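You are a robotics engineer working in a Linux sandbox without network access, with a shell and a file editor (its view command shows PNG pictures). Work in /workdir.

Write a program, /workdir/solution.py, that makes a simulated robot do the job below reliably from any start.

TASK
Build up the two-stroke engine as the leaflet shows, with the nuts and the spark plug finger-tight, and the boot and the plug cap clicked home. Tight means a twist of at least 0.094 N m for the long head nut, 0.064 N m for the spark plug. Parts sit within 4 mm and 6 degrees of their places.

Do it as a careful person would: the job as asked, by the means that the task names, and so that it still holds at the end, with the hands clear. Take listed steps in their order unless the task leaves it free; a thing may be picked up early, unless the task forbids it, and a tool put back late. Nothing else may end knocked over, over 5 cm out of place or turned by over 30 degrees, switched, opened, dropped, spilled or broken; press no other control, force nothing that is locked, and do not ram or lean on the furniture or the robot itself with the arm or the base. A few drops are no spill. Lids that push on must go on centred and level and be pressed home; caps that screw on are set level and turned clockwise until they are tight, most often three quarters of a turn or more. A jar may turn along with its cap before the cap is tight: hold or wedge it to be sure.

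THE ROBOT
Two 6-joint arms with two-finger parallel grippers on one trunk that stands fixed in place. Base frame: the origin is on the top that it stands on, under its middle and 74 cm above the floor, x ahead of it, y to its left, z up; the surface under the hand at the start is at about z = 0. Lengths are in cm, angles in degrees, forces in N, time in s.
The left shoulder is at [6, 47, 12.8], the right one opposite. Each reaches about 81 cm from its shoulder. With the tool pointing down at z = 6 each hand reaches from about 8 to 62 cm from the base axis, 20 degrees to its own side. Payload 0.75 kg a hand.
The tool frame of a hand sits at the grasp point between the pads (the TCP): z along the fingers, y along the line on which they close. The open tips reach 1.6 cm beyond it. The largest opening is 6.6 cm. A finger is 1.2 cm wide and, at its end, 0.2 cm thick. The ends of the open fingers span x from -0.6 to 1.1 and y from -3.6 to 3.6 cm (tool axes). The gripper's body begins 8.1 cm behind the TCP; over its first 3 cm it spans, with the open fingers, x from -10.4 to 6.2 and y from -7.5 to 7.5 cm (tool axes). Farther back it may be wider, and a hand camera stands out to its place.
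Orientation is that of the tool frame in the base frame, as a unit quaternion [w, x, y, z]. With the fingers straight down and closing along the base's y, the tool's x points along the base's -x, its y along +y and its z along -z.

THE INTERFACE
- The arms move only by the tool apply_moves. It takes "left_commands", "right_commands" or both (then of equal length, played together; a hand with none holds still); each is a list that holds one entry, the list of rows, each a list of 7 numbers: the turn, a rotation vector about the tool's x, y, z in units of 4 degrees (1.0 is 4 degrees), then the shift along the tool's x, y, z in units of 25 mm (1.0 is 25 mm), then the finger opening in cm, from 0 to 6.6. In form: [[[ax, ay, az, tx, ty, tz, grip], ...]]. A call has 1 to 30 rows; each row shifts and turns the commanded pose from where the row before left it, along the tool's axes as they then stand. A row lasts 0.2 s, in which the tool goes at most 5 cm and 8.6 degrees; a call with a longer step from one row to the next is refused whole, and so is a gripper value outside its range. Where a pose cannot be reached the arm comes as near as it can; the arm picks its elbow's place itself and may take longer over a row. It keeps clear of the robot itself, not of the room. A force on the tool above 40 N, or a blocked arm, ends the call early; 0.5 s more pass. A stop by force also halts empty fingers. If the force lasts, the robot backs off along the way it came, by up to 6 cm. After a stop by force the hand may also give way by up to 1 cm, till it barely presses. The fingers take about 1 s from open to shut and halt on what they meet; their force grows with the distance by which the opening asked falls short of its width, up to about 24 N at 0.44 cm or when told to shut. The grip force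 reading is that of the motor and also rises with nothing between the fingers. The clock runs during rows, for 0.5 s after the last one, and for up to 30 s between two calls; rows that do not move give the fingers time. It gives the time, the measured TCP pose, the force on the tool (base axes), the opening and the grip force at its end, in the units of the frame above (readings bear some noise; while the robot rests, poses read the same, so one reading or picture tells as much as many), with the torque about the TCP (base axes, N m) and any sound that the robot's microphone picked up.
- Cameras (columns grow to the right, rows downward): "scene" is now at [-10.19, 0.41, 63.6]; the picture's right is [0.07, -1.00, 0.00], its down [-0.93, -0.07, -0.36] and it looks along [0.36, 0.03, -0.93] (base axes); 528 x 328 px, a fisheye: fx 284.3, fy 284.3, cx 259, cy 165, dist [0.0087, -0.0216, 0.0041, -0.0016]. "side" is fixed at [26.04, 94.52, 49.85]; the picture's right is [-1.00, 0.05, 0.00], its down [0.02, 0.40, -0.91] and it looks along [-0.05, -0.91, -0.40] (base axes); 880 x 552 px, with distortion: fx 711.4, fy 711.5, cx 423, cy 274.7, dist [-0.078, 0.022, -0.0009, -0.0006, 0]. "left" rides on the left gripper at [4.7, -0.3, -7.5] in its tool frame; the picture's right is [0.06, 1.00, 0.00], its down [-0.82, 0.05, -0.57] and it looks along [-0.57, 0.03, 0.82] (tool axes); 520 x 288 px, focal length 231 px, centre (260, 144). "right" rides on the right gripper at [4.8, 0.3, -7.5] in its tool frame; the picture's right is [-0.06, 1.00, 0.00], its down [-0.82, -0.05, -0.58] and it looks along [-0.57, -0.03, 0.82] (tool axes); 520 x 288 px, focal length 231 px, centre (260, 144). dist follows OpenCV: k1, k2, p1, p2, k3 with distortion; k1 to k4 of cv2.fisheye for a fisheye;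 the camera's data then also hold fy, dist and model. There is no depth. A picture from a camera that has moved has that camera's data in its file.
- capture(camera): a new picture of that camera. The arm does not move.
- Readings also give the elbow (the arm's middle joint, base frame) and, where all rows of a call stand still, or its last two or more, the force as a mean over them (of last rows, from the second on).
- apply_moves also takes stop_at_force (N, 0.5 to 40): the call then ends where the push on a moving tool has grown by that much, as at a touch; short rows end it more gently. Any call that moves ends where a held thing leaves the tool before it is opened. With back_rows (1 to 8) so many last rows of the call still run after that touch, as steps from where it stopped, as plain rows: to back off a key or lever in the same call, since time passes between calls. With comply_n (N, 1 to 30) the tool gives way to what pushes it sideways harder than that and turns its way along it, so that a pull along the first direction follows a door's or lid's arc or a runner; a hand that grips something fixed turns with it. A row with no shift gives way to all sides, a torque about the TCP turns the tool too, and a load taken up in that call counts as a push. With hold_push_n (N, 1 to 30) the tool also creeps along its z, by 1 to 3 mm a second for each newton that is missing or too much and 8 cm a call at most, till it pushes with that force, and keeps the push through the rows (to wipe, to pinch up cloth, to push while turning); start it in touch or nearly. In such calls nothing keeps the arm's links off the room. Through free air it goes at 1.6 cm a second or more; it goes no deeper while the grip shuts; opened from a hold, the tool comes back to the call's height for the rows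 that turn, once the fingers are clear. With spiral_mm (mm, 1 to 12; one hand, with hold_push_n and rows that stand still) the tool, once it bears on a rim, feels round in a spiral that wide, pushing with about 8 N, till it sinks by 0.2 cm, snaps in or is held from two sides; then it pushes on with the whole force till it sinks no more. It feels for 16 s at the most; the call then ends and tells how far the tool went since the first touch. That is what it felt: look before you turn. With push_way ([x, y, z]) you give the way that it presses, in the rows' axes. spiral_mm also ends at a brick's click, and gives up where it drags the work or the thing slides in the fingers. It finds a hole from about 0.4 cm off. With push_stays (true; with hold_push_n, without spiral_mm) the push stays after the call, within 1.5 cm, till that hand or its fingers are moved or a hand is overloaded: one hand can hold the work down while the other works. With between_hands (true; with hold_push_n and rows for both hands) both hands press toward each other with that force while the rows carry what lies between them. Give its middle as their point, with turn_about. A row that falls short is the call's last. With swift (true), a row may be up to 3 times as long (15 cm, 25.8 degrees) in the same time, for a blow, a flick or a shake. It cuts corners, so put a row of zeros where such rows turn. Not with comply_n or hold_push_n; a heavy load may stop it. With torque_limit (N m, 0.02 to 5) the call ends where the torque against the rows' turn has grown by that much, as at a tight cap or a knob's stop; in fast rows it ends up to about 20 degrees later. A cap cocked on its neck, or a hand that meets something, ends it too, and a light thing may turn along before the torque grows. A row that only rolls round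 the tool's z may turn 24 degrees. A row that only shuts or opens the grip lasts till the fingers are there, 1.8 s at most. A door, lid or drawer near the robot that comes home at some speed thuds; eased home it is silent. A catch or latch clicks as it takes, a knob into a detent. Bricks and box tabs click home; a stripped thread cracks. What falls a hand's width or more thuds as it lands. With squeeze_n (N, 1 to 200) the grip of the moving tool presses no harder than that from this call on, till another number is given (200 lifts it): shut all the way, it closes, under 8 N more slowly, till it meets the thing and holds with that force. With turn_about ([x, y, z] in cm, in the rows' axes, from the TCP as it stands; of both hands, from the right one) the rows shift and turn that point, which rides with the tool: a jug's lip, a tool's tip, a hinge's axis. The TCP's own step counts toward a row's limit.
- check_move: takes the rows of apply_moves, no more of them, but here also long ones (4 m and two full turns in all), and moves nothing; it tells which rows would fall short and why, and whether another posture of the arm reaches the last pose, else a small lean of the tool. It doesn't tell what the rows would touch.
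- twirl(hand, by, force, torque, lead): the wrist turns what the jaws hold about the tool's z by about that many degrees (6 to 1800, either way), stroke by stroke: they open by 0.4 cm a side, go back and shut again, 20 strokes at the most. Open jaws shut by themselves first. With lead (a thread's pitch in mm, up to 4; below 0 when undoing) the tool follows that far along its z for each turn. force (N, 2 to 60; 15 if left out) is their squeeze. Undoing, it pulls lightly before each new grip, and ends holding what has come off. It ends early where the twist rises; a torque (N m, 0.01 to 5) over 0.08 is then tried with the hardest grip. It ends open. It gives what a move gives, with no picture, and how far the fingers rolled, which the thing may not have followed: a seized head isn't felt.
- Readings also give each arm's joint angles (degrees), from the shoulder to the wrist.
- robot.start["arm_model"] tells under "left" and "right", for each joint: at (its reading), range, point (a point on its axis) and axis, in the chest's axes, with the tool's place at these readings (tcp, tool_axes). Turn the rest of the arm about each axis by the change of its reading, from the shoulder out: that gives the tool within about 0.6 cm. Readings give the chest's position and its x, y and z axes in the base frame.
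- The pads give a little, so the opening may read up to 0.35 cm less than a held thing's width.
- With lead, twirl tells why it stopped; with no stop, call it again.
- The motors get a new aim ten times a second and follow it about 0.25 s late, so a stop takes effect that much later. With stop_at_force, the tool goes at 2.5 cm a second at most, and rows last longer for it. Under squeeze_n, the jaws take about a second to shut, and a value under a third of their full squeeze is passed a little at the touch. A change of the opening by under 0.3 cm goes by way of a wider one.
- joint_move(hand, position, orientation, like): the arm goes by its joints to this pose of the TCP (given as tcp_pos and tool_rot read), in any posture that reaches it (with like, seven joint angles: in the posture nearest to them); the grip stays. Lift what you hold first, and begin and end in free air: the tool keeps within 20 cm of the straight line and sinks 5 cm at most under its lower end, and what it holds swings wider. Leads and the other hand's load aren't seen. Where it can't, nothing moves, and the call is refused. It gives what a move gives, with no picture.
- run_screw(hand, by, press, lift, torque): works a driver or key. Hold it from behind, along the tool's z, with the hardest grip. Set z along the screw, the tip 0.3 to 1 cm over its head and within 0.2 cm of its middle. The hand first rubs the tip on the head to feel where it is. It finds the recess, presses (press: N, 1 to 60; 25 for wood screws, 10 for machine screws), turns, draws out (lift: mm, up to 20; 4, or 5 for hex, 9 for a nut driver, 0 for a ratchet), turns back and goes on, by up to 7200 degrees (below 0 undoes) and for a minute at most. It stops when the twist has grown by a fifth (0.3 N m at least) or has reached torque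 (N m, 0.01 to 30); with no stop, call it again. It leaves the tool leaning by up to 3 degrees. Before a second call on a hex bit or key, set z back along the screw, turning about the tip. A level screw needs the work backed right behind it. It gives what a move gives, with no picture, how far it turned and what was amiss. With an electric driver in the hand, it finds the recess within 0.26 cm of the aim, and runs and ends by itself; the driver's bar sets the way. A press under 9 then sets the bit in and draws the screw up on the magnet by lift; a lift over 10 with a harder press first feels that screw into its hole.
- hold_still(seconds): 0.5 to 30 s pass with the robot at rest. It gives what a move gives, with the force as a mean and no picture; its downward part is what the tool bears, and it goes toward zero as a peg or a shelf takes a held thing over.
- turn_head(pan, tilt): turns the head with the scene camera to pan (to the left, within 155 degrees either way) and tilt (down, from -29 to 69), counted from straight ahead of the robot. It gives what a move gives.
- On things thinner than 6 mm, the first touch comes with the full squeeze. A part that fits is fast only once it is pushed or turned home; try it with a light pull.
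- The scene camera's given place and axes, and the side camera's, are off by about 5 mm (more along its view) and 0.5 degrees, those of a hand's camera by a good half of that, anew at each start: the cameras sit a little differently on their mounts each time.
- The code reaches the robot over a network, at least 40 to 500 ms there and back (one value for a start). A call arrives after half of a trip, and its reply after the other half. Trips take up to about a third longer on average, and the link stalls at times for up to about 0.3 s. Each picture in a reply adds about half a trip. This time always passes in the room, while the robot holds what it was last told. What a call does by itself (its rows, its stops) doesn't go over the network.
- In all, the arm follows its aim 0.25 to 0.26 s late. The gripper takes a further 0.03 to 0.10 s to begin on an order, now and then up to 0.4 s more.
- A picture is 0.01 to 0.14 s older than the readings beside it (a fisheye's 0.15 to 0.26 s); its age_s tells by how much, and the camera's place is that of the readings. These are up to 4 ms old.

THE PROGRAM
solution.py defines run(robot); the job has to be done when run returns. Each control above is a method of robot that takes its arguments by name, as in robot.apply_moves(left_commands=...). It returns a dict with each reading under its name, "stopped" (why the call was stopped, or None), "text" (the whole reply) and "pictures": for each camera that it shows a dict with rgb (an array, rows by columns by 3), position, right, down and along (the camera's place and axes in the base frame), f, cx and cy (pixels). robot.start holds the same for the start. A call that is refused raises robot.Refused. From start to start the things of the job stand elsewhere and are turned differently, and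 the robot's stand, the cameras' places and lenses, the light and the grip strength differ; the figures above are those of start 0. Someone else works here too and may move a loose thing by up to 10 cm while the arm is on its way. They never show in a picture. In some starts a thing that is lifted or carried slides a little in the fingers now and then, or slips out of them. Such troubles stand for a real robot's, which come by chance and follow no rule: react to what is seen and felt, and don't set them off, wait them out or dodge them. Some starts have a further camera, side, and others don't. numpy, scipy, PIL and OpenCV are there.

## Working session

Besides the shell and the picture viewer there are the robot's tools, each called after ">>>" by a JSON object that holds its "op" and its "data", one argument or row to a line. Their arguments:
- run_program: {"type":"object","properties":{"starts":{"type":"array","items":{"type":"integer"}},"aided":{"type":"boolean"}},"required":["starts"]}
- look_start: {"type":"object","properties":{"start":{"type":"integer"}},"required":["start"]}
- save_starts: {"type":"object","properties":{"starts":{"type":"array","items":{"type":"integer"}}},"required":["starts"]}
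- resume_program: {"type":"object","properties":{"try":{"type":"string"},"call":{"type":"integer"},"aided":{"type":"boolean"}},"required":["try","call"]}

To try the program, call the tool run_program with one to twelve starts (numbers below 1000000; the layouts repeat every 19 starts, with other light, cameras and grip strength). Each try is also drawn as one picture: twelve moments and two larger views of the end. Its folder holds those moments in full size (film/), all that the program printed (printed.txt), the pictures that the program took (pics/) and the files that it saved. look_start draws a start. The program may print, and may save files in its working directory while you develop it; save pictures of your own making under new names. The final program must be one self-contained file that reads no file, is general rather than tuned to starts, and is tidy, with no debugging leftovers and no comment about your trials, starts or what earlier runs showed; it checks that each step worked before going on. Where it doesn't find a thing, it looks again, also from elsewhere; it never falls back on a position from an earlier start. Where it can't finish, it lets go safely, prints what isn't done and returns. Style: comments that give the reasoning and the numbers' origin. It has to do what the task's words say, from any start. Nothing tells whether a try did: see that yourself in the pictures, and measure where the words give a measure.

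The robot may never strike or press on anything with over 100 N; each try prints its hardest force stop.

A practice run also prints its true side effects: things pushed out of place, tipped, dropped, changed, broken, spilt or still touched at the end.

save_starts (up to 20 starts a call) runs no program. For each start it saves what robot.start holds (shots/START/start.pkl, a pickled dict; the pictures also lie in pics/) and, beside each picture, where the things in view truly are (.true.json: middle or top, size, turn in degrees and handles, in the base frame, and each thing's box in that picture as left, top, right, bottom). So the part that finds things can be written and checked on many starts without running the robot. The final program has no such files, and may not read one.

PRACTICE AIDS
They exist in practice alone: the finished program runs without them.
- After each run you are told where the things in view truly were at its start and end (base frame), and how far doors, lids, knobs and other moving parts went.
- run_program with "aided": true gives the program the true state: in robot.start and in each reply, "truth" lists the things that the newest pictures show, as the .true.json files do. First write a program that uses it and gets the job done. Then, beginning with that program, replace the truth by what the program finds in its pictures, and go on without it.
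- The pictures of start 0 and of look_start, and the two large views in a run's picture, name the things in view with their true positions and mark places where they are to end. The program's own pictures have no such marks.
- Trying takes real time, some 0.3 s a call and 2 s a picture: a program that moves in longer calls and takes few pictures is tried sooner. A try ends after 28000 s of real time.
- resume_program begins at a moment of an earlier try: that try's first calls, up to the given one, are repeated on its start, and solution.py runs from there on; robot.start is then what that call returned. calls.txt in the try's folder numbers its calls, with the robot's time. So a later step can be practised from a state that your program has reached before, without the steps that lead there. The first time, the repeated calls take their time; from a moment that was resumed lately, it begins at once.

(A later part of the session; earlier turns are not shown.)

```bash
cd /workdir; cat src/c_things.py src/d_belief.py
```

```text
# ======================================================================================
# The things, measured from close pictures. A part's frame has its origin under its middle and
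# the base frame's axes when the part sits in its place; the engine's is on the table under the bore.
# ======================================================================================

STUDS = [(2.1, 2.5), (-2.1, -2.5), (2.1, -2.5), (-2.1, 2.5)]    # crosswise, the order for the nuts
MAT_LOW, MAT_HIGH = np.array([-12, -38, 0]), np.array([14, 38, 0.9])
DECK, STUD_TOP, INLET = 11.2, 22.05, (0, 8.4, 8.57)
PEGS = (-17.5, -22.5, -27.5, -32.5)


def crankcase():
    case = dict(paint="grey", axis=0, sides=32)
    solids = [box(-6.5, 6.5, -11, 11, 0.9, 1.58, "blue"), box(-2.94, 2.94, -3.5, 3.5, 8, DECK, "grey"),
              rod(4.44, -3.55, 3.55, at=(0, 6.16), **case), rod(3.82, -5.52, -3.68, at=(0, 6.16), **case),
              rod(2.86, -3.2, 3.2, at=(-7.18, 4.96), **case), rod(1.91, 12.37, 15.9, "grey", sides=32),
              rod(2.07, DECK - 0.1, DECK + 0.01, "grey", sides=32),
              rod(0.8, DECK, 12.4, "grey", edged=False), rod(1.2, 3.5, 5.6, at=(0, 6.16), edged=False, **case)]
    # The inlet block is four walls round the pocket's floor.
    solids += [box(x0, x1, y0, y1, 1.58, top, "grey") for x0, x1, y0, y1, top in (
        (-2.36, 2.36, 3, 7.08, INLET[2]), (-2.36, 2.36, 9.73, 10.77, INLET[2]), (-1.53, 1.53, 7.08, 9.73, 5.9),
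        (-2.36, -1.53, 7.08, 9.73, INLET[2]), (1.53, 2.36, 7.08, 9.73, INLET[2]))]
    solids += [rod(0.28, DECK, STUD_TOP, "grey", at, sides=16) for at in STUDS]
    solids += [rod(0.64, 1.58, 2.07, "grey", (x, y), sides=12) for x in (-5.2, 5.2) for y in (-9.7, 9.7)]
    return Shape(solids, 0.2)


def bench():
    """The mat, and on it the crankcase's stops and the wooden holders and pegs."""
    solids = [box(*np.c_[MAT_LOW, MAT_HIGH].flat, "mat"), rod(1.3, 0.9, 2.3, "wood", (6.5, -29), bores=[(6.5, -29, 0.7)]),
              rod(0.45, 0.9, 1.25, "wood", (6.5, -34.5), sides=12)]
    for s in (-1, 1):
        solids += [box(6.62 * s, 8.07 * s, -5, 5, 0.9, 1.55, "wood"), box(-3.5, 3.5, 11.13 * s, 12.6 * s, 0.9, 1.55, "wood"),
                   box(-7.7, -4.3, 20 + 1.5 * s, 20 + 2.1 * s, 0.9, 3.4, "wood")]
        solids += [box(x - 1.05, x + 1.05, 30 + 2.4 * s, 30 + 3.2 * s, 0.9, 1.9, "wood") for x in (-6, 5.5)]
    for y in PEGS:
        solids += [rod(r, 0.9, top, "wood", (x, y), sides=12) for r, top, x in ((0.5, 1.8, -7.5), (0.24, 2.2, -7.5), (0.22, 1.25, -1.5))]
    return Shape(solids, 0.3)


def leaflet():
    """An A3 card that leans back by 30 degrees on its stand; its origin is at the lower edge."""
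    face = [(x, y, z) for y in (-21.2, 21.2) for x, z in ((0, 0.18), (15.24, 26.3), (15.26, 26.29), (0.02, 0.17))]
    return Shape([Solid(face, "grey"), box(0.3, 17, -21.2, 21.2, 0, 0.2, "grey", edged=False),
                  Solid([(x, y, z) for y in (-19, 19) for x, z in ((0.5, 0.1), (17, 0.1), (13, 21))], "grey", edged=False)], 0.4)


def holes(bore, stud):
    return [(0, 0, bore)] + [(x, y, stud) for x, y in STUDS]


def barrel():
    def stub(r, y0, y1):
        return Solid([(x, y, z) for x, z in ring(r, 24, 0, 2.03) for y in (y0, y1)], "grey")
    solids = [plate(5.8, 6.8, 0.6, 6.2, 6.6, "grey", bores=holes(2.02, 0.36)), plate(5.8, 6.8, 0.6, 0, 0.6, "grey"),
              stub(1.29, -3, -6.23), stub(1.53, -6.23, -6.8)]
    for i in range(6):
        fin = plate(5.8, 10.4, 0.9, 5.38 - 0.84 * i, 5.68 - 0.84 * i, "grey")
        # The three lower fins stop short of the exhaust stub.
        solids.append(fin if i < 3 else Solid(fin.points + np.outer(fin.points[:, 1] < 0, 1.8 * Y), "grey"))
    return Shape(solids + [box(-2.4, 2.4, -2.9, 2.9, 0.3, 6.15, "grey", edged=False)], 0.2)


def head():
    bores = holes(0.72, 0.37)
    solids = [plate(5.75, 10.35, 0.75, 0, 1.1, "grey"), rod(1.14, 1.1, 2.8, "grey", bores=bores[:1])]
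    solids += [rod(0.8, 1.1, 2.8, "grey", bore[:2], bores=[bore]) for bore in bores[1:]]
    fins = [(-2.72, 2.72, y) for y in (1.35, 3.69, 4.34, 4.98)] + [(-1.4, 1.4, 2.5), (0.9, 2.72, 0.45), (-2.72, -0.9, 0.45)]
    return Shape(solids + [box(x0, x1, s * y - 0.12, s * y + 0.12, 1.1, 2.7, "grey") for x0, x1, y in fins for s in (-1, 1)], 0.2)


def reed():
    wedge = [(1.37 * x, half * y, z) for x in (-1, 1) for y in (-1, 1) for half, z in ((1.12, 2.47), (1.12, 1.72), (0.2, 0))]
    return Shape([box(-2.17, 2.17, -2.24, 2.24, 2.47, 3.52, "blue"), Solid(wedge, "blue"),
                  lathe([(1.03, 3.52), (1.03, 4.6), (0.83, 4.8)], "blue")], 0.15)


def boot():
    return Shape([rod(1.6, 0, 3.2, "grey", bores=[(0, 0, 1.15)]), rod(1.68, 0.38, 1.12, "grey", bores=[(0, 0, 1.6)])], 0.15)


def plug():
    return Shape([rod(0.62, 0, 1.1, "grey"), rod(0.94, 1.1, 1.35, "grey"), rod(0.76, 1.35, 1.6, "grey"),
                  rod(0.91, 1.6, 2.7, "grey", sides=6), rod(0.54, 2.7, 5.72, "grey"), rod(0.26, 5.72, 6.65, "grey", sides=16)], 0.1)


def cap():
    dome = [(0.92 * np.cos(a), 4.35 + np.sin(a)) for a in np.radians([0, 25, 50, 75])]
    return Shape([lathe([(0.92, 0)] + dome, "red")], 0.1)


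def finger(side):
    """A finger in the tool's frame with the jaws shut. Its pad toes in by 6 degrees, so that the
    tip pinches first. Only the long edges near the tip are sharp enough to fit."""
    def section(z):
        return [(x, side * y, z) for x in (-0.11 - 0.36 * (1.6 - z), 0.87 + 0.197 * (1.6 - z))
                for y in (-0.018 + 0.1007 * (1.6 - z), 0.15 + 0.4515 * (1.6 - z))]
    shape = Shape([Solid(section(1.6) + section(-3.2), "grey"),
                   box(-2.6, 2.65, 0.4 * side, 2.9 * side, -6.2, -4.2, "grey", edged=False),
                   Solid(section(-3.1) + section(-4.5), "grey", edged=False)], 0.1)
    x, y, z = np.abs(shape.edge[:, 0] - 0.38), np.abs(shape.edge[:, 1]), shape.edge[:, 2]
    outer = y > 0.1 + 0.3 * (1.6 - z)
    shape.length = shape.length * (z > -2.2) * ((z > 1.55) | (x > 0.4) & (outer == (shape.edge[:, 0] > 0.38)))
    return shape


TABLE = np.array([39, 59])    # how far the table surely goes on from the engine
CRANKCASE, BENCH, LEAFLET, FINGERS = crankcase(), bench(), leaflet(), {side: finger(side) for side in (-1, 1)}
HOLDERS = Shape(BENCH.solids[1:], 5)
SHAPES = {"reed block": reed(), "boot": boot(), "barrel": barrel(), "head": head(), "spark plug": plug(), "plug cap": cap(),
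          "green gasket": Shape([plate(5.8, 7.0, 0.6, 0, 0.16, "green", bores=holes(2.12, 0.41))], 0.15),
          "copper gasket": Shape([plate(5.8, 6.6, 0.6, 0, 0.16, "copper", bores=holes(2.12, 0.41))], 0.15),
          "washer": Shape([rod(0.745, 0, 0.28, "brass", sides=32, bores=[(0, 0, 0.34)])], 0.08),
          "nut": Shape([rod(0.745, 0, 2.2, "grey", sides=6, bores=[(0, 0, 0.32)]),
                        lathe([(0.745, 2.2), (0.66, 2.28)], "grey", sides=6)], 0.08)}
WEIGHTS = {"barrel": 4.0, "head": 2.0, "reed block": 0.4, "spark plug": 0.4}    # N; the others are slight
# Where the mat's holders would have the gaskets and the washers. The other parts lie anywhere;
# they are looked for from big to small, since a small shape fits into any big patch.
HELD_READY = [("green gasket", (-6, 30, 1.9)), ("copper gasket", (5.5, 30, 1.9))] + [("washer", (-7.5, y, 1.8)) for y in PEGS]
SCATTERED = ["barrel", "head", "reed block", "plug cap", "boot", "spark plug", "nut", "nut", "nut", "nut"]


@dataclass
class Kind:
    """How a part is gripped and built in."""
    on: str              # what it goes onto
    seat: tuple          # its origin there, in that thing's frame
    grips: list          # heights on its axis, each with its width and the directions for the jaws to close in
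    turns: object        # the turns about its axis under which it looks the same
    entry: float         # how far over its seat it first meets what it goes onto
    let_go: float        # how far over its seat it is let go, or sits before it is pressed or screwed
    play: float          # how far it may be off sideways as it enters
    clicks: bool = False
    pitch: float = 0
    tight: float = 0     # N m, as the task asks


ROUND, HEX, TWO_WAYS = range(0, 360, 15), range(0, 360, 60), (0, 180)
# The gaskets are let go early because the hand's body would meet the studs, the washers
# because the fingertips would meet the fins. The plug's hexagon ends up out of reach between the nuts.
KINDS = {
    "reed block": Kind("crankcase", (0, 8.4, 6.1), [(2.95, 4.34, TWO_WAYS), (2.95, 4.48, (90, 270))], TWO_WAYS, 2.5, 0.2, 0.15),
    "boot": Kind("reed block", (0, 0, 3.85), [(1.9, 3.2, ROUND)], ROUND, 0.95, 0.2, 0.1, clicks=True),
    "green gasket": Kind("crankcase", (0, 0, DECK), [(0.08, 5.8, TWO_WAYS)], TWO_WAYS, 10.85, 3, 0.11),
    "barrel": Kind("crankcase", (0, 0, 11.37), [(5.3, 5.8, TWO_WAYS)], (0,), 10.65, 0, 0.07),
    "copper gasket": Kind("crankcase", (0, 0, 17.97), [(0.08, 5.8, TWO_WAYS)], TWO_WAYS, 4.05, 1, 0.11),
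    "head": Kind("crankcase", (0, 0, 18.14), [(0.85, 5.75, TWO_WAYS)], TWO_WAYS, 3.85, 0, 0.07),
    "washer": Kind("crankcase", (0, 0, 20.95), [(0.14, 1.49, ROUND)], ROUND, 1.05, 0.5, 0.045),
    "nut": Kind("crankcase", (0, 0, 21.25), [(1.1, 1.29, range(30, 360, 60)), (1.1, 1.49, HEX)], HEX, 0.8, 0.6, 0.05,
                pitch=0.1, tight=0.094),
    "spark plug": Kind("head", (0, 0, 1.63), [(3.8, 1.08, ROUND)], HEX, 1.17, 0.45, 0.08, pitch=0.125, tight=0.064),
    "plug cap": Kind("spark plug", (0, 0, 2.88), [(3.0, 1.84, ROUND)], ROUND, 3.8, 0.2, 0.08, clicks=True)}


# ======================================================================================
# What is known: one Kalman filter over the things' poses and the arms' and cameras' errors.
# ======================================================================================

def spread(shift, tilt, rise=None, yaw=None):
    """The covariance of a nudge from its deviations; those along and about z may differ."""
    return np.diag([shift, shift, shift if rise is None else rise, tilt, tilt, tilt if yaw is None else yaw]) ** 2.0


def pivoted(covariance, lever):
    """The same doubt, with the turns about the point that lies lever away from the origin."""
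    A = np.eye(6)
    A[:3, 3:] = np.radians(np.cross(np.eye(3), lever))
    return A @ covariance @ A.T


class Unknown:
    """A pose, or six joint angles, with its six rows in the filter."""

    def __init__(self, belief, value, covariance):
        self.belief, self.rows = belief, np.arange(6) + len(belief.covariance)
        belief.covariance = np.pad(belief.covariance, (0, 6))
        belief.unknowns.append(self)
        self.reset(value, covariance)

    @property
    def covariance(self):
        return self.belief.covariance[np.ix_(self.rows, self.rows)]

    def reset(self, value, covariance):
        self.value = value
        self.loosen(covariance, keep=0)

    def loosen(self, covariance, keep=1.0):
        """Add doubt, after scaling the old error by keep."""
        self.belief.covariance[self.rows] *= keep
        self.belief.covariance[:, self.rows] *= keep
        self.belief.covariance[np.ix_(self.rows, self.rows)] += covariance

    def shifted(self, d):
        return self.value + d if self.value.ndim == 1 else nudged(self.value, d)


class Belief:
    def __init__(self):
        self.unknowns, self.covariance = [], np.zeros((0, 0))

    def linear(self, chain, unknowns):
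        """The pose chain(), its change with the unknowns that it depends on, and its covariance."""
        T, J = chain(), np.zeros((6, len(self.covariance)))
        for unknown in unknowns:
            value = unknown.value
            for row, d in zip(unknown.rows, 1e-4 * np.eye(6)):
                unknown.value = unknown.shifted(d)
                J[:, row] = slight(chain(), T) / 1e-4
                unknown.value = value
        return T, J, J @ self.covariance @ J.T

    def learn(self, chain, unknowns, d, H):
        """Take in a fit which found chain() to be nudged by d, with the information H in all."""
        T0, J, covariance = self.linear(chain, unknowns)
        gained, values = H - np.linalg.inv(covariance), [u.value for u in self.unknowns]
        change, reached = np.zeros(len(self.covariance)), np.zeros(6)
        # The first errors are some degrees, too much for one linear step.
        for _ in range(1 + 2 * (np.abs(d).max() > 0.3)):
            if change.any():
                T, J, covariance = self.linear(chain, unknowns)
                reached = offset(T, T0)
            gain = self.covariance @ J.T @ np.linalg.inv(np.eye(6) + gained @ covariance)
            change = gain @ (H @ d - gained @ (reached - J @ change))
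            for unknown, value in zip(self.unknowns, values):
                unknown.value = value
                unknown.value = unknown.shifted(change[unknown.rows])
        self.covariance = self.covariance - gain @ gained @ J @ self.covariance
        self.covariance = (self.covariance + self.covariance.T) / 2


class Thing(Unknown):
    """A thing with its pose: in the base frame, or in the tool's frame while a hand holds it."""

    def __init__(self, belief, name, shape, T, covariance):
        super().__init__(belief, T, covariance)
        self.name, self.shape, self.weight = name, shape, WEIGHTS.get(name, 0.1)
        self.hand, self.built_in, self.clicked = None, False, False
        self.turned = 0           # degrees that it has been screwed in
        self.made_sure = False    # whether it has just been seen from close by

    @property
    def T(self):
        return self.hand.tool() @ self.value if self.hand else self.value

    @property
    def middle(self):
        return place(self.T, self.shape.middle)
```

```bash
cd /workdir; cat src/e_arm.py src/g_finding.py
```

```text
# ======================================================================================
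# An arm. Its joints stick, so it is steered joint by joint, each aim leading by the friction.
# ======================================================================================

# From the arm's model: shoulder to elbow (set off by CROOK degrees), on to the wrist, on to the TCP.
UPPER_ARM, CROOK, FOREARM, HAND = 30.594, 11.31, 30.0, 20.0
# The joints' ranges, less a margin and less the stretched elbow and straight wrist.
JOINT_LOW, JOINT_HIGH = np.array([[-170, -99, 28, -168, 12, -169], [170, 66, 170, 168, 122, 169]])
DOWN = np.diag([-1.0, 1, -1])
WIDE = 6.6
PINCH = np.array([0.38, 0, 1.2])    # the middle of the pads' tips, in the tool's frame
STIFFNESS = np.array([3.6, 3.6, 3.2, 0.45, 0.55, 0.31])    # N m for a degree that a joint trails its aim
JITTER = np.array([0.07, 0.09, 0.11, 0.13, 0.13, 0.1])    # degrees by which a joint's short move misses
# What a joint's aim must lead it by, in degrees: four shares of the arm's weight that the motors
# don't bear, six pulls that change with the posture, and six frictions. Each arm learns its own.
DRAG = np.r_[0.2, 0.55, 0.4, -0.08, np.zeros(6), 0.28, 0.45, 0.42, 0.15, 0.15, 0.28]
DRAG_SPREAD = np.r_[0.15, 0.2, 0.15, 0.08, np.full(6, 0.2), 0.08, 0.12, 0.12, 0.07, 0.07, 0.07]


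def about(axis, degrees):
    """Rotation matrices about one axis for any number of angles."""
    K = np.cross(np.eye(3), axis)
    a = np.radians(degrees)[..., None, None]
    return np.eye(3) + np.sin(a) * K + (1 - np.cos(a)) * (K @ K)


def forward(shoulder, q):
    """The tool's poses and the elbow's places for joint angles q (..., 6)."""
    waist = about(Z, q[..., 0])
    elbow = shoulder + UPPER_ARM * (waist @ about(Y, q[..., 1] + CROOK))[..., 2]
    forearm = waist @ about(Y, q[..., 1] + q[..., 2])
    T = np.tile(np.eye(4), (*q.shape[:-1], 1, 1))
    T[..., :3, :3] = forearm @ about(Z, q[..., 3]) @ about(Y, q[..., 4]) @ about(Z, q[..., 5])
    T[..., :3, 3] = elbow + FOREARM * forearm[..., 2] + HAND * T[..., :3, 2]
    return T, elbow


def inverse(shoulder, T):
    """Joint angles, elbow up, for the tool's poses T (..., 4, 4); out of reach it is stretched."""
    def arc(y, x):
        return np.degrees(np.arctan2(y, x))

    def corner(side, other, opposite):
        return np.degrees(np.arccos(np.clip((side ** 2 + other ** 2 - opposite ** 2) / (2 * side * other), -1, 1)))
    x, y, z = np.moveaxis(T[..., :3, 3] - HAND * T[..., :3, 2] - shoulder, -1, 0)
    reach, lean = np.sqrt(x * x + y * y + z * z), arc(np.hypot(x, y), z)
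    upper, fore = lean - corner(UPPER_ARM, reach, FOREARM) - CROOK, lean + corner(FOREARM, reach, UPPER_ARM)
    M = np.swapaxes(about(Z, arc(y, x)) @ about(Y, fore), -1, -2) @ T[..., :3, :3]
    return np.stack([arc(y, x), upper, fore - upper, arc(M[..., 1, 2], M[..., 0, 2]),
                     arc(np.hypot(M[..., 0, 2], M[..., 1, 2]), M[..., 2, 2]), arc(M[..., 2, 1], -M[..., 2, 0])], -1)


def leeway(q):
    """Degrees to the nearest joint's limit; below zero the angles cannot be taken up."""
    return np.minimum(q - JOINT_LOW, JOINT_HIGH - q).min(-1)


def down(newtons):
    return np.r_[-newtons * Z, 0, 0, 0]


def read_pose(reply, side):
    w, x, y, z = reply[side + "_tool_rot"]
    return pose(reply[side + "_tcp_pos"], Rotation.from_quat([x, y, z, w]).as_matrix())


class Arm:
    def __init__(self, robot, side, belief):
        self.robot, self.side, self.load = robot, side, None
        self.shoulder = np.array([6, 47 if side == "left" else -47, 12.8])
        self.parking = pose((24, self.shoulder[1], 31), DOWN)    # above everything, out of the other's way
        # The true hand is off its readings by a constant error in each joint, a shift of the
        # base, and a small rest that changes with the posture. The camera sits a little off, too.
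        self.errors = Unknown(belief, np.zeros(6), 1.8 ** 2 * np.eye(6))
        self.base = Unknown(belief, np.eye(4), spread(0.25, 0.03))
        self.rest = Unknown(belief, np.zeros(6), spread(0.05, 0.12))
        self.lens = View(robot.start["pictures"][side])
        self.mount = Unknown(belief, inv(read_pose(robot.start, side)) @ self.lens.T, spread(0.3, 0.35))
        self.unknowns = [self.errors, self.base, self.rest, self.mount]
        self.drag, self.drag_doubt = DRAG.copy(), np.diag(DRAG_SPREAD ** 2)
        self.q, self.grip = None, WIDE
        self.note(robot.start)
        self.aim, self.adrift = self.q, True

    def note(self, reply):
        """Take the joint angles from a reply; the TCP's reading is the finer one and trims them."""
        self.reply, self.width = reply, reply[self.side + "_grip_width"]
        heard = re.findall(r"\b(snap|pop)\b", reply["text"].partition("heard:")[2]) if self.load else ()
        for sound in heard:
            self.load.clicked = sound == "snap"
        q = np.delete(reply[self.side + "_joint angles"], 2)
        if self.side == "left":
            q = q * (-1, 1, 1, -1, 1, -1)
        T = forward(self.shoulder, q)[0]
        weights = 1 / np.array([0.015] * 3 + [0.06] * 3)
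        J, gap = self.jacobian(q, np.zeros(3)) * weights[:, None], offset(read_pose(reply, self.side), T) * weights
        q = q + np.linalg.solve(J.T @ J + np.eye(6) / 0.04 ** 2, J.T @ gap)
        if self.q is not None:
            keep = np.exp(-length(q - self.q) / 25)
            self.rest.value = self.rest.value * keep
            self.rest.loosen((1 - keep ** 2) * spread(0.05, 0.12), keep)
            keep = np.r_[np.ones(4), np.full(6, 0.99 * keep ** 0.4), np.ones(6)]
            self.drag = self.drag * keep
            self.drag_doubt = self.drag_doubt * np.outer(keep, keep) + np.diag((1 - keep ** 2) * DRAG_SPREAD ** 2)
        self.q = q

    def jacobian(self, q, point):
        """The nudge of a point of the tool for one degree of each joint."""
        T = forward(self.shoulder, q + np.vstack([np.zeros(6), 1e-4 * np.eye(6)]))[0] @ pose(point)
        return np.array([slight(moved, T[0]) for moved in T[1:]]).T / 1e-4

    def tool(self):
        """The true pose of the tool, as far as it is known."""
        return nudged(self.base.value @ forward(self.shoulder, self.q + self.errors.value)[0], self.rest.value)

    def camera(self):
        return self.tool() @ self.mount.value

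    def joints(self, T):
        """The readings at which the tool truly has the pose or poses T."""
        T = np.array(T)
        T[..., :3, 3] -= self.rest.value[:3]
        T[..., :3, :3] = turn(-self.rest.value[3:]) @ T[..., :3, :3]
        return inverse(self.shoulder, inv(self.base.value) @ T) - self.errors.value

    def send(self, aims, **options):
        """Play one row for each aim, more where a step is too long. False if a torque limit ended it."""
        rows, longest = [], np.array([4.6, 8]) * (3 if options.get("swift") else 1)
        for aim in aims:
            for parts in itertools.count(1):
                T = forward(self.shoulder, np.linspace(self.aim, aim, parts + 1))[0]
                steps = [(step[:3, 3], rotvec(step)) for step in np.linalg.inv(T[:-1]) @ T[1:]]
                if (length(steps) < longest).all():
                    break
            rows += [[*map(float, spin / 4), *map(float, shift / 2.5), float(self.grip)] for shift, spin in steps]
            self.aim = aim
        for i in range(0, len(rows), 30):
            reply = self.robot.apply_moves(**{self.side + "_commands": [rows[i:i + 30]]}, **options)
            self.note(reply)
            if reply["stopped"] or "short by" in reply["text"]:
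                # The robot has put its aim somewhere near the hand, we don't know just where.
                self.aim, self.adrift = self.q, True
                if "torque_limit" in options and "torque" in str(reply["stopped"]):
                    return False
                raise Trouble(f"the {self.side} arm stopped: {reply['stopped'] or 'out of reach'}")
        return True

    def sync(self):
        """In free air, a joint move to where the hand is makes its aim known again."""
        aim = self.q + self.lead(self.q)
        T = forward(self.shoulder, aim)[0]
        x, y, z, w = Rotation.from_matrix(T[:3, :3]).as_quat().tolist()
        try:
            self.note(self.robot.joint_move(hand=self.side, position=T[:3, 3].tolist(), orientation=[w, x, y, z],
                                            like=list(self.reply[self.side + "_joint angles"])))
        except self.robot.Refused:
            return    # too near something; the next occasion will do
        self.aim, self.adrift = aim, False

    def drag_terms(self, q, way):
        """The factors of the drag's entries for each joint, at q and moving that way (-1, 0 or 1)."""
        T, elbow = forward(self.shoulder, q + np.vstack([np.zeros(6), 1e-3 * np.eye(6)]))
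        heights = np.c_[elbow[:, 2] / 30, (T[:, 2, 3] - HAND * T[:, 2, 2]) / 30, T[:, 2, 2], T[:, 2, 0]]
        levers = (heights[1:] - heights[0]) / np.radians(1e-3)
        levers[:3, 2:] *= STIFFNESS[4] / STIFFNESS[1]
        return np.c_[levers, np.eye(6), np.diag(way)]

    def lead(self, q, way=np.zeros(6), push=np.zeros(6)):
        """How far the aims must lead q for the hand to bear its load and give a push (N and N m)."""
        wrench = np.r_[(push[:3] + (self.load.weight if self.load else 0) * Z) * np.degrees(0.01), push[3:]]
        return self.drag_terms(q, way) @ self.drag + wrench @ self.jacobian(q, PINCH) / STIFFNESS

    def follow(self, path, push=None, **options):
        """Take the joints through path, a row for each entry, and end with no lead for friction
        left, so that they do not creep on. With no push it is free air, where a miss teaches the drag."""
        steps = np.diff(path, axis=0, prepend=[self.q])
        if np.abs(steps).max() > 35:
            raise Trouble(f"the {self.side} wrist would have to flip")
        ways = np.sign(steps) * (np.abs(steps) > 0.003)
        wrench = np.zeros(6) if push is None else np.asarray(push, float)
        aims = [q + self.lead(q, way, wrench) for q, way in zip(path, ways)]
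        done = self.send([*aims, aims[-1], path[-1] + self.lead(path[-1], push=wrench)], **options)
        if done and push is None:
            moved = ways[-1] != 0
            A, miss = self.drag_terms(self.q, ways[-1])[moved], (aims[-1] - self.q - self.lead(self.q, ways[-1]))[moved]
            gain = self.drag_doubt @ A.T @ np.linalg.inv(A @ self.drag_doubt @ A.T + 0.15 ** 2 * np.eye(len(A)))
            self.drag, self.drag_doubt = self.drag + gain @ np.clip(miss, -0.7, 0.7), self.drag_doubt - gain @ A @ self.drag_doubt
        return done

    def line(self, T, speed=1.0, **options):
        """Move the tool straight to T by speed cm a row, slowing at the end."""
        here = self.tool()
        d = offset(T, here)
        count = 1 + int(1.5 * max(length(d[:3]), length(d[3:]) / 4) / speed)
        shares = np.sin(np.linspace(0, np.pi / 2, count + 1)[1:])
        return self.follow(self.joints(many_nudged(here, np.outer(shares, d))), **options)

    def gap(self, T, point):
        return offset(T @ pose(point), self.tool() @ pose(point))

    def step(self, T, point, tolerance, **options):
        """Move a point of the tool, and its axes, toward where they are in T. tolerance holds six
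        lengths and angles that count alike. Every joint that moves ends a little off, so only those
        move that are expected to do more good than harm. False if there are none."""
        gap = self.gap(T, point) / tolerance
        J = self.jacobian(self.q + self.errors.value, point) / np.array(tolerance)[:, None]
        best, change = gap @ gap - 0.5, None
        for chosen in list(itertools.product((0, 1), repeat=6))[1:]:
            turns = np.linalg.lstsq(J * chosen, gap, rcond=None)[0]
            loss = ((gap - J @ turns) ** 2).sum() + ((JITTER * J * chosen) ** 2).sum()
            if loss < best and np.abs(turns).max() < 10:
                best, change = loss, turns * chosen
        return change is not None and self.follow([self.q + 0.6 * change, self.q + change], **options)

    def settle(self, T, point, tolerance, tries=6):
        """Take steps till the point is within tolerance or none would help. Returns the gap left."""
        for _ in range(tries):
            if np.abs(self.gap(T, point) / tolerance).max() < 1 or not self.step(T, point, tolerance):
                break
        return self.gap(T, point)

    def jaws(self, opening, **options):
        self.grip = float(np.clip(opening, 0, WIDE))
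        return self.send([self.aim] * 2, **options)


# ======================================================================================
# Finding the engine, calibrating the arms on it, and looking over the table.
# ======================================================================================

def slid_to_fit(view, shape, T, span, step):
    """The pose that the view bears out best when T slides by up to span (x, y) and turns a little."""
    outline = Outline(view, shape, inv(view.T) @ T, limit=150)
    shifts = itertools.product(*(np.arange(-s, s + step / 2, step) for s in span), np.arange(-12, 13, 2))
    poses = many_nudged(T, np.array([(x, y, 0, 0, 0, yaw) for x, y, yaw in shifts]))
    scores = [outline.score(inv(view.T) @ some, 2) for some in np.array_split(poses, 20)]
    return poses[np.argmax(np.concatenate(scores))]


def find_engine(scene):
    """Find the mat with the crankcase on it, and the leaflet, in a picture from the head."""
    for pan, tilt in ((0, 58), (15, 50), (-15, 66)):
        scene.robot.turn_head(pan=pan, tilt=tilt)
        view, scene.things = scene.overview(), []
        T = slid_to_fit(view, BENCH, pose((28, 0, 0)), (18, 15), 1.0)
        scene.bench = scene.add("bench", BENCH, T, spread(1, 0.01, 0.01, 1.5))
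        scene.measure(view, BENCH, lambda: inv(scene.head.value) @ scene.bench.T, [scene.bench, scene.head], [])
        view.T = scene.head.value
        scene.crankcase = scene.add("crankcase", CRANKCASE, scene.bench.T, spread(0.5, 0.05, 0.02, 0.5))
        T = slid_to_fit(view, LEAFLET, scene.bench.T @ pose((22, 0, 0)), (8, 16), 1.0)
        leaflet = scene.add("leaflet", LEAFLET, T, spread(1, 0.1, 0.05, 2))
        scene.study(view, None, {leaflet: None})
        if min(view.scores[t] for t in scene.things) > 0.3:
            return view
    raise Trouble("the engine is not to be seen")


def viewpoint(target, heading, tilt, distance):
    """The tool's pose for a look at target. The line of sight is 26 degrees off the fingers,
    which puts the target just between their tips."""
    R = turn(heading * Z) @ turn(-tilt * Y) @ DOWN
    return pose(target - R @ (turn(-26 * Y) @ Z * distance + (4.75, 0, -7.5)), R)


def calibrate(scene, arm):
    """Look at the crankcase from postures that differ in every joint, which tells their errors apart."""
    target, views = place(scene.bench.T, 8 * Z), []
    heading = bearing(target - arm.shoulder)
    arm.grip = WIDE
    for aside, tilt, distance in ((0, 10, 34), (35, 10, 30), (-35, 10, 30), (10, 35, 26), (-140, -25, 28),
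                                  (0, 25, 34), (70, 0, 32), (-70, 0, 32)):
        T = viewpoint(target, heading + np.sign(heading) * aside, tilt, distance)
        q = arm.joints(T)
        if len(views) < 5 and leeway(q) > 0 and Room(scene, arm, alone=True).clearance(q[None], WIDE)[0] > 2:
            scene.go(arm, T)
            view = scene.look(arm, fingers=True)
            views += [view] * (view.scores[scene.crankcase] > 0.25)
    if len(views) < 3:
        raise Trouble(f"the {arm.side} hand's camera does not make out the crankcase")
    return views


def table_points(scene, spacing):
    """Points just over the mat and the table, as far as the hands reach, that nothing known covers."""
    p = np.stack(np.meshgrid(np.arange(-4, 62, spacing), np.arange(-56, 56, spacing), [0.0], indexing="ij"), -1).reshape(-1, 3)
    p[:, 2] = scene.floor(p) + 0.5
    free = length(p[:, :2]) > 5.5
    for arm in scene.arms:
        free &= length((p - arm.shoulder)[:, :2]) > 9
    for thing in scene.things:
        if thing.shape in (CRANKCASE, LEAFLET):
            local = place(inv(thing.T), p)[:, :2]
            free &= ~((local > thing.shape.low[:2] + 0.5) & (local < thing.shape.high[:2] - 0.5)).all(1)
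    return p, free


def sight_lines(scene, lens, camera, fingers, points, within, steep=0.55):
    """The directions to those of the points that a camera has in plain view; zero for the others."""
    Q = place(inv(camera), points)
    clear = (Q[:, 2] > 1) & lens.inside(lens.project(Q), 12) & (length(Q) < within)
    tall = [(t.shape, inv(camera) @ t.T) for t in scene.things if t.built_in or t.shape in (CRANKCASE, LEAFLET)]
    for shape, T in fingers + tall + [(MAST, inv(camera))]:
        back = inv(T)
        clear[clear] = shape.entry(back[:3, 3], Q[clear] @ back[:3, :3].T)[0] > 0.99
    lines = unit(points - camera[:3, 3])
    return lines * (clear & (lines[:, 2] < -steep))[:, None]


def tour(scene, points, views=(), sides=3, distance=33, most=8):
    """Take a hand's camera to the viewpoints that add most, one after the other, till the points have
    been seen from that many sides. Yields the arm at each."""
    rng, within = scene.rng, 1.5 * distance
    seen = [sight_lines(scene, v, scene.bench.T @ v.on_bench, v.fingers, points, within) for v in views]

    def new_side(lines, earlier):
        return lines.any(1) & np.all([(lines * other).sum(1) < 0.94 for other in earlier] or True, axis=0)
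    count = np.sum([new_side(lines, seen[:i]) for i, lines in enumerate(seen)] or [np.zeros(len(points))], axis=0)
    options = []
    for arm in scene.arms if (count < sides).any() else ():
        jaws = [(FINGERS[side], inv(arm.mount.value) @ pose((0, side * WIDE / 2, 0))) for side in FINGERS]
        tools = np.array([viewpoint(p, rng.uniform(0, 360), rng.uniform(-45, 20), distance)
                          for p in points[rng.integers(len(points), size=300)]])
        q, room = arm.joints(tools), Room(scene, arm, alone=True)
        options += [(arm, q[i], tools[i], sight_lines(scene, arm.lens, tools[i] @ arm.mount.value, jaws, points, within))
                    for i in np.nonzero(leeway(q) > 3)[0][:70] if room.clearance(q[i][None], WIDE, enough=3)[0] >= 2.5]
    for _ in range(min(most, len(options))):
        gains = np.array([new_side(lines, seen) @ (0.6 ** count * (count < sides)) for *_, lines in options])
        unparked = {arm: travel(arm.q, arm.joints(arm.parking)) for arm in scene.arms}
        best = np.argmax(gains / [80 + travel(arm.q, q) + unparked[scene.other(arm)] for arm, q, *_ in options])
        if gains[best] < 0.2 * len(points) / max(most, 8):
            return
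        arm, _, T, lines = options.pop(best)
        arm.grip = WIDE
        scene.go(arm, T)
        yield arm
        count = count + new_side(lines, seen)
        seen.append(lines)


def survey(scene, points, views, sides=3, distance=33, most=8):
    """The views, and as many more as it takes to see the points well."""
    return views + [scene.look(arm) for arm in tour(scene, points, views, sides, distance, most)]
```

```bash
cd /workdir; cat src/f_scene.py dev/harness.py dev/mk.sh
```

```text
# ======================================================================================
# The scene: looking at the things, and moving a hand among them without touching any.
# ======================================================================================

def hand_points():
    """Points on the gripper and a finger, each with the radius that covers the gaps between them."""
    def cover(solid, spacing, radius):
        points = solid.skin(spacing)
        return np.c_[points, np.full(len(points), radius)]
    body = [box(-1.8, 2.1, -7.6, 7.6, -10.3, -7.9, "grey"), box(-3.6, 3.2, -2.3, 2.3, -14, -9, "grey"),
            box(-11, -4, -2.7, 2.7, -14, -11.5, "grey"), box(-9.6, -7, -2.7, 2.7, -11.5, -9.9, "grey"),
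            box(-3, 3, -3, 3, -22, -14, "grey")]
    body = [cover(solid, 1.6, 0.8) for solid in body] + [cover(box(2.5, 6.1, -0.9, 0.9, -9.2, -7.2, "grey"), 0.7, 0.3)]
    fine, coarse = cover(FINGERS[1].solids[0], 0.3, 0.1), cover(FINGERS[1].solids[0], 0.8, 0.3)
    return np.vstack(body), np.vstack([fine[fine[:, 2] > -0.2], coarse[coarse[:, 2] <= -0.2],
                                       cover(box(-2.5, 2.5, 0.6, 2.7, -7.5, -4.2, "grey"), 1.1, 0.5)])


BODY_POINTS, FINGER_POINTS = hand_points()


def hand_at(opening):
    finger = FINGER_POINTS + (0, opening / 2, 0, 0)
    return np.vstack([BODY_POINTS, finger, finger * (1, -1, 1, 1)])


HAND_CORNERS = hand_at(2)[ConvexHull(hand_at(2)[:, :3]).vertices]

# The robot's own fixed parts: the head's mast on its foot, and each arm's base with its box behind.
MAST = Shape([rod(5.3, 0, 7, "grey", edged=False), Solid([(x - 0.16 * z, y, z) for z in (5, 50) for x, y in ring(3)], "grey")], 5)
ARM_BASE = Shape([rod(11.4, 0, 1.5, "grey", sides=8, phase=22.5), rod(7, 0, 8, "grey"), rod(5, 8, 15, "grey"), box(-20, 0, -4.5, 4.5, 0, 5, "grey")], 5)


class Room:
    """The obstacles for one arm at one moment, leaving out some things and, if alone, the other arm."""

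    def __init__(self, scene, arm, without=(), alone=False):
        self.arm, self.bench, self.rng = arm, inv(scene.bench.T), scene.rng
        other = scene.other(arm)
        clouds = [place(t.T, t.shape.skin(0.8 if t.shape is LEAFLET else 0.3)) for t in scene.things
                  if t not in (scene.bench, arm.load, *without)]
        wood = BENCH.skin(0.3)
        clouds += [place(scene.bench.T, wood[wood[:, 2] > 1]), MAST.skin(1.0)]
        clouds += [ARM_BASE.skin(1.0) + a.shoulder * (1, 1, 0) for a in (arm, other)]
        self.tree = cKDTree(np.vstack(clouds))
        self.other = cKDTree(self.points(other, other.q[None], other.width, None)[0][0] + 1000 * alone * Z)

    @staticmethod
    def points(arm, q, opening, load):
        """Points on the forearm, the hand and what it holds (a shape and its pose), with their radii."""
        local = hand_at(opening)
        if load:
            skin = place(load[1], load[0].skin(0.7))
            local = np.vstack([local, np.c_[skin, np.full(len(skin), 0.2)]])
        T, elbow = forward(arm.shoulder, q + arm.errors.value)
        wrist = T[:, :3, 3] - HAND * T[:, :3, 2]
        forearm = elbow[:, None] + (wrist - elbow)[:, None] * np.linspace(0, 1, 13)[:, None]
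        points = np.concatenate([local[:, :3] @ np.swapaxes(T[:, :3, :3], 1, 2) + T[:, None, :3, 3], forearm], 1)
        return place(arm.base.value, points), np.r_[local[:, 3], np.full(13, 3.8)]

    def clearance(self, q, opening, load=None, enough=2.5, higher=0, slim=1):
        """The gap between the arm and everything else at each of the joint angles q (n, 6),
        with the table taken to be so much higher, and the points' radii scaled by slim."""
        points, radii = self.points(self.arm, q, opening, load)
        gap = np.empty(points.shape[:2])
        for part, radius in ((slice(None, -13), 0.8), (slice(-13, None), 3.8)):
            gap[:, part] = self.tree.query(points[:, part], distance_upper_bound=enough + radius)[0]
        on_bench = place(self.bench, points)
        beside = np.maximum(np.maximum(MAT_LOW - on_bench, on_bench - MAT_HIGH)[..., :2].max(-1), 0)
        over_mat = on_bench[..., 2] - MAT_HIGH[2]
        floor = np.minimum(on_bench[..., 2] - np.reshape(higher, (-1, 1)),
                           np.where(beside > 0, np.hypot(beside, np.maximum(over_mat, 0)), over_mat))
        # Walls and doors may stand close beside and behind the robot, so it keeps over its table.
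        walls = np.minimum(66 - np.abs(points[..., 1]), points[..., 0] + 22)
        gap = (np.minimum(np.minimum(gap, floor), walls) - np.where(radii < 1, slim, 1) * radii).min(1)
        return np.minimum(np.minimum(gap, enough), self.other.query(points[:, ::5], distance_upper_bound=11)[0].min(1) - 8)

    def route(self, goal, margin):
        """Corners of a way in joint space to goal that keeps the margin, or None. Near its two
        ends it may come as close as they are. It tries straight, then over the top, then at random."""
        arm, rng = self.arm, self.rng
        load = arm.load and (arm.load.shape, arm.load.value)
        ends, opening = np.array([arm.q, goal]), max(arm.width, arm.grip)
        gaps = self.clearance(ends, opening, load, margin)

        def free(a, b):
            q = np.linspace(a, b, 2 + int(travel(a, b) / max(margin, 1.5)))
            away = np.maximum(travel(q[:, None], ends) - 7, 0)
            need = np.minimum(margin, (gaps - 0.25 + 0.2 * away).min(1))
            # On the way it stays over the tallest part, since parts may not be where they were seen.
            higher = np.minimum(0.5 * away.min(1), 7)
            return all((self.clearance(q[i::4], opening, load, margin, higher[i::4]) >= need[i::4]).all()
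                       for i in range(min(4, len(q))))

        def lifted(q, height):
            higher = inverse(arm.shoulder, raised(forward(arm.shoulder, q)[0], height))
            return higher if leeway(higher) > 0 else np.clip(q - (0, 1.3 * height, 0, 0, 0, 0), JOINT_LOW, JOINT_HIGH)

        def shortened(way):
            if len(way) < 3:
                return way
            last = next(i for i in range(len(way) - 1, 0, -1) if i == 1 or free(way[0], way[i]))
            return way[:1] + shortened(way[last:])
        if free(*ends):
            return list(ends)
        trees = [[[q]] for q in ends]
        for attempt in range(400):
            mine, theirs = trees[attempt % 2], trees[1 - attempt % 2]
            if attempt < 8:
                way, target = mine[-1], lifted(mine[0][0], 5 + 6 * (attempt // 2))
            else:
                target = ends[0] + rng.random() * (ends[1] - ends[0]) + rng.normal(size=6) * (20, 25, 25, 20, 20, 25) - (0, 15, 0, 0, 0, 0)
                target = np.clip(target, JOINT_LOW, JOINT_HIGH)
                way = min(mine, key=lambda w: travel(w[-1], target))
                target = way[-1] + (target - way[-1]) * min(1, 30 / travel(way[-1], target))
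            if free(way[-1], target):
                mine.append(way + [target])
                for meeting in sorted(theirs, key=lambda w: travel(w[-1], target))[:3]:
                    if free(target, meeting[-1]):
                        whole = mine[-1] + meeting[::-1]
                        return shortened(whole[::-1] if attempt % 2 else whole)
        return None


def travel(a, b):
    """About how many cm the hand moves between two sets of joint angles."""
    return length((a - b) * (0.9, 0.9, 0.7, 0.4, 0.45, 0.22))


class Scene:
    def __init__(self, robot):
        self.robot, self.belief, self.things, self.rng = robot, Belief(), [], np.random.default_rng(0)
        self.arms = [Arm(robot, side, self.belief) for side in ("left", "right")]
        self.head = Unknown(self.belief, np.eye(4), spread(0.6, 0.5))    # the scene camera
        self.bench = self.crankcase = None
        self.margin = 5.0    # cm that the arms keep off things; less once they are calibrated
        self.mishaps = 0     # in the present step

    def other(self, arm):
        return self.arms[arm is self.arms[0]]

    def add(self, name, shape, T, covariance):
        self.things.append(Thing(self.belief, name, shape, T, covariance))
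        return self.things[-1]

    def floor(self, points):
        """The height of the mat or the table under the points."""
        p = place(inv(self.bench.T), points)[..., :2]
        return self.bench.T[2, 3] + MAT_HIGH[2] * ((p > MAT_LOW[:2]) & (p < MAT_HIGH[:2])).all(-1)

    def move(self, arm, goal, speed=4.5):
        """Take the arm round the obstacles to the joint angles goal, by up to speed cm a row."""
        if arm.adrift:
            arm.sync()
        way = Room(self, arm).route(goal, self.margin) if leeway(goal) > -3 else None
        if way is None:
            raise Trouble(f"the {arm.side} arm finds no way")
        path = []
        for a, b in zip(way, way[1:]):
            # Speed up and slow down within about three rows.
            count = 3 + int(max(travel(a, b) / speed, np.abs(a - b).max() / (4 * speed)))
            pace = np.minimum(np.minimum(np.arange(count), np.arange(count)[::-1]) + 0.5, 2.5).cumsum()
            path += list(a + np.outer(pace / pace[-1], b - a))
        arm.follow(path, swift=True)

    def parked(self, arm):
        return travel(arm.q, arm.joints(arm.parking)) < 8

    def park(self, arm):
        if not self.parked(arm):
            self.move(arm, arm.joints(arm.parking))

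    def go(self, arm, T, speed=4.5):
        """Take the tool to the pose T. One arm works at a time, so the other is parked first."""
        self.park(self.other(arm))
        self.move(arm, arm.joints(T), speed)

    def overview(self):
        """A picture from the head, whose camera is off by about 5 mm and half a degree."""
        view = View(self.robot.capture(camera="scene")["pictures"]["scene"])
        self.head.reset(view.T, spread(0.6, 0.5))
        return view

    def look(self, arm, wanted=None, fingers=False):
        """Take a picture with the hand's camera and learn from the known things in it.
        Returns the view, whose scores tell how well each thing was borne out."""
        view = View(self.robot.capture(camera=arm.side)["pictures"][arm.side])
        self.study(view, arm, wanted, fingers)
        return view

    def study(self, view, arm, wanted=None, fingers=False):
        """Fit the held part, the biggest things in the view, and those wanted; arm None is the head.
        wanted gives for each thing the covariance of how it may have moved."""
        camera, errors = (arm.camera, arm.unknowns) if arm else (lambda: self.head.value, [self.head])
        held, slack = [arm.load] if arm and arm.load else [], dict(wanted or {})
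        for thing in held:
            # It may have slid between the pads, swung about them, or rolled if it is round.
            slack[thing] = pivoted(np.diag([0.3, 0.03, 0.35, 1, 5, 1.5]) ** 2, PINCH - thing.value[:3, 3])
            slack[thing][3:, 3:] += np.outer(*[thing.value[:3, 2]] * 2) * 10 ** 2 * (len(KINDS[thing.name].turns) > 2)

        def jaw(side):
            return inv(arm.mount.value) @ pose((0, side * arm.width / 2, 0))

        def seen(thing):
            return inv(arm.mount.value) @ thing.value if thing in held else inv(camera()) @ thing.T

        def size(thing):
            middle = place(seen(thing), thing.shape.middle)
            return thing.shape.radius / length(middle) * view.inside(view.project(middle), -60)

        def hiding(thing):
            return ([(FINGERS[side], jaw(side)) for side in FINGERS if arm]
                    + [(t.shape, seen(t)) for t in self.things if t is not thing])
        for side in FINGERS if fingers else ():
            self.measure(view, FINGERS[side], lambda: jaw(side), [arm.mount], [])
        # Big, well-known things come first: they fix the camera for the small ones.
        rest = sorted((t for t in self.things if t not in (self.crankcase, self.bench, *slack)), key=size)
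        landmarks = [self.crankcase, self.bench] + [t for t in rest[::-1][:4] if size(t) > 0.03]
        for thing in dict.fromkeys([*held, *landmarks, *slack]):
            thing.loosen(spread(0.005, 0.01) * (thing is not self.bench))
            unknowns = [thing, arm.mount] if thing in held else [thing, *errors]
            view.scores[thing] = self.measure(view, thing.shape, lambda: seen(thing), unknowns, hiding(thing), slack.get(thing))
        view.T = camera()
        view.on_bench = inv(self.bench.T) @ view.T
        view.fingers = [(FINGERS[side], jaw(side)) for side in FINGERS if arm]

    def measure(self, view, shape, chain, unknowns, others, slack=None):
        """Fit a shape whose pose in the camera's frame is chain(), and learn from it. Returns the share
        of its outline that was found. With slack, the first unknown is also taken to have jumped,
        and that is believed if it fits clearly better."""
        score, d, H = self.fit(view, shape, chain, unknowns, others, 20)
        if slack is not None:
            before = self.belief.covariance.copy()
            unknowns[0].loosen(slack)
            jumped = self.fit(view, shape, chain, unknowns, others, 0)
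            if jumped[0] > max(score + 0.05, 0.25):
                say('    jumped',unknowns[0].name,round(score,2),round(jumped[0],2),jumped[1])
                score, d, H = jumped
            else:
                self.belief.covariance = before
        if score > 0.25:
            self.belief.learn(chain, unknowns, d, H)
        return score

    def fit(self, view, shape, chain, unknowns, others, caution):
        """The score, nudge and information of the best fit within the present doubt. Short outlines
        match by chance: it takes 25 pixels, and caution pixels for each pixel of doubt."""
        outline = Outline(view, shape, chain(), others, 800)
        if outline.weight.sum() < 25:
            return 0.0, None, None
        T, _, covariance = self.belief.linear(chain, unknowns)
        information = np.linalg.inv(covariance)
        J = outline.misfit(T, 1)[2]
        doubt = np.sqrt(np.average(((J @ covariance) * J).sum(1), weights=outline.weight))
        if outline.weight.sum() < caution * doubt:
            return 0.0, None, None
        starts = [np.zeros(6)]
        if doubt > 1:
            rough = Outline(view, shape, T, others, 150)
            starts += list(search(lambda d, blur: rough.score(many_nudged(T, d), blur), covariance,
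                                  1200 if doubt < 5 else 3000, 3))
        fits = [refine(outline, T, d, information, (2.5, 2, 1.5)) for d in starts]
        d, H = max(fits, key=lambda fit: outline.score(nudged(T, fit[0])) - 0.004 * fit[0] @ information @ fit[0])
        if doubt > 1:
            outline = Outline(view, shape, nudged(T, d), others, 800)
            d, H = refine(outline, T, d, information, (2, 1.5, 1.5))
        return float(outline.score(nudged(T, d))), d, H

# ---------------- development harness ----------------
import pickle, time, io, os
np.set_printoptions(suppress=True,linewidth=200,precision=2)
def _named():
    N={'CRANKCASE':CRANKCASE,'BENCH':BENCH,'LEAFLET':LEAFLET,'F-1':FINGERS[-1],'F1':FINGERS[1],'MAST':MAST,'HOLDERS':HOLDERS,'ARM_BASE':ARM_BASE}; N.update(SHAPES)
    N.update({'class '+k:v for k,v in globals().items() if isinstance(v,type) and v.__module__==Scene.__module__ and k not in('Spy',)})
    N.update({'kind '+k:v for k,v in globals().get('KINDS',{}).items()})
    return N
def save(obj,f):
    ids={id(v):k for k,v in _named().items()}
    class P(pickle.Pickler):
        def persistent_id(s,o): return 'robot' if isinstance(o,Spy) else ids.get(id(o))
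    with open(f,'wb') as h: P(h,2).dump(obj)
def load(f,robot=None):
    N=_named(); N['robot']=robot
    class U(pickle.Unpickler):
        def persistent_load(s,k): return N[k]
    return U(open(f,'rb')).load()
class TimeUp(BaseException): pass
REAL_LIMIT=80*60
class Spy:
    def __init__(s,r): s.r=r; s.start=r.start; s.Refused=r.Refused; s.n=0; s.clock=0; s.truth=None; s.t0=time.time(); s.log=open('replies.txt','w'); globals()['LOG']=open('log.txt','w')
    def __getattr__(s,k):
        f=getattr(s.r,k)
        def g(**a):
            if time.time()-s.t0>REAL_LIMIT: raise TimeUp
            s.n+=1; r=f(**a); s.clock=r.get('clock',s.clock); s.truth=r.get('truth',s.truth); s.last=r
            if k!='capture':
                side=[h for h in('left','right') if h+'_commands' in a or a.get('hand')==h]
                lines=[l for l in r['text'].split('\n') if not l.startswith(('left_','right_','chest','head pan','clock','truth')) or any(l.startswith(h) for h in side)]
                s.log.write(f'{s.n} {k} t={s.clock} '+' | '.join(lines)[:900]+'\n'); s.log.flush()
                odd=[l for l in lines if l and not l.startswith(("left_","right_")) and "joints allow" not in l and "stops so far" not in l]
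                if odd: say('   ',' | '.join(odd)[:260])
            return r
        return g
SPY=[None]; NPIC=[0]
def say(*a):
    if SPY[0]: LOG.write(' '.join([f'[{SPY[0].n} {SPY[0].clock:.0f}s]',*map(str,a)]).replace('  ',' ').replace('  ',' ')+'\n'); LOG.flush()
    else: print(*a)
def _vstate(v): return {k:x for k,x in v.__dict__.items() if k in('rgb','f','centre','fisheye','T','on_bench','fingers','scores')}
def _vset(v,d):
    T=d['T']; p=dict(rgb=d['rgb'],f=d['f'][0],fy=d['f'][1],cx=d['centre'][0]+.5,cy=d['centre'][1]+.5,position=T[:3,3],right=T[:3,0],down=T[:3,1],along=T[:3,2])
    if d['fisheye'] is not None: p.update(model='fisheye',dist=d['fisheye'])
    v.__init__(p); v.__dict__.update(d)
View.__getstate__=_vstate; View.__setstate__=_vset
_study=Scene.study
def _study2(self,view,arm,*a,**k):
    if SPY[0] is None: return _study(self,view,arm,*a,**k)
    os.makedirs('dbg',exist_ok=True); n=SPY[0].n; lens=[x.lens for x in self.arms]
    for x in self.arms: x.lens=None
    save((self,arm,a,k,view),f'dbg/pre{n}.pkl')
    for x,l in zip(self.arms,lens): x.lens=l
    _study(self,view,arm,*a,**k)
    C=inv(view.T); save(dict(items=[(t.shape,C@t.T) for t in self.things]+view.fingers,scores={t.name:s for t,s in view.scores.items() if s},truth=SPY[0].truth),f'dbg/post{n}.pkl')
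Scene.study=_study2
def checkpoint(obj,label): save(obj,f'ck_{label}.pkl'); say('checkpoint',label)
def true_of(name,near=None):
    T=[t for t in SPY[0].truth or [] if name in t['name']]
    if near is not None: T=sorted(T,key=lambda t:np.linalg.norm(np.array(t['centre'])-near))[:1]
    return [(t['centre'],t['yaw'],t['tilt']) for t in T]
NAMES={'green base gasket':'green gasket','copper head gasket':'copper gasket','finned cylinder barrel':'barrel','cylinder head':'head','thick head washer':'washer','reed valve block':'reed block','long head nut':'nut','spark plug':'spark plug','red plug cap':'plug cap','rubber inlet boot':'boot'}
def tru(part,r=1.6):
    if SPY[0] is None: return ''
    return [(t['centre'],t['yaw'],t['tilt']) for t in SPY[0].truth or [] if NAMES.get(t['name'])==part.name and np.linalg.norm(t['centre']-part.middle)<r] or ''
def mishap(e):
    import traceback
    say('MISHAP',repr(e), traceback.format_exc() if not isinstance(e,Trouble) else [f.name for f in traceback.extract_tb(e.__traceback__)])
if '_run' not in globals() and 'run' in globals():
    _run=run; _build_in=build_in; _take_stock=take_stock
    def build_in(scene,name,stud):
        say('=====',name,stud,'real',round(time.time()-SPY[0].t0)); _build_in(scene,name,stud); checkpoint(scene,f'{STEPS.index((name,stud))}')
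    def take_stock(scene):
        _take_stock(scene); checkpoint(scene,'stock')
        for t in scene.things: say('stock',t.name,t.middle,round(angle(t.T[:3,2],Z)))
    def run(robot):
        robot=SPY[0]=Spy(robot)
        try: _run(robot)
        except TimeUp: print('TIME UP')
        import resource; print('calls',robot.n,'clock',robot.clock,'real',round(time.time()-robot.t0),'cpu',round(time.process_time()),'MB',resource.getrusage(0).ru_maxrss//1000)
#!/bin/bash
# mk.sh experiment.py : development build
cd /workdir; cat src/[a-z]_*.py dev/harness.py "$@" > solution.py; python -m py_compile solution.py && wc -l solution.py
```

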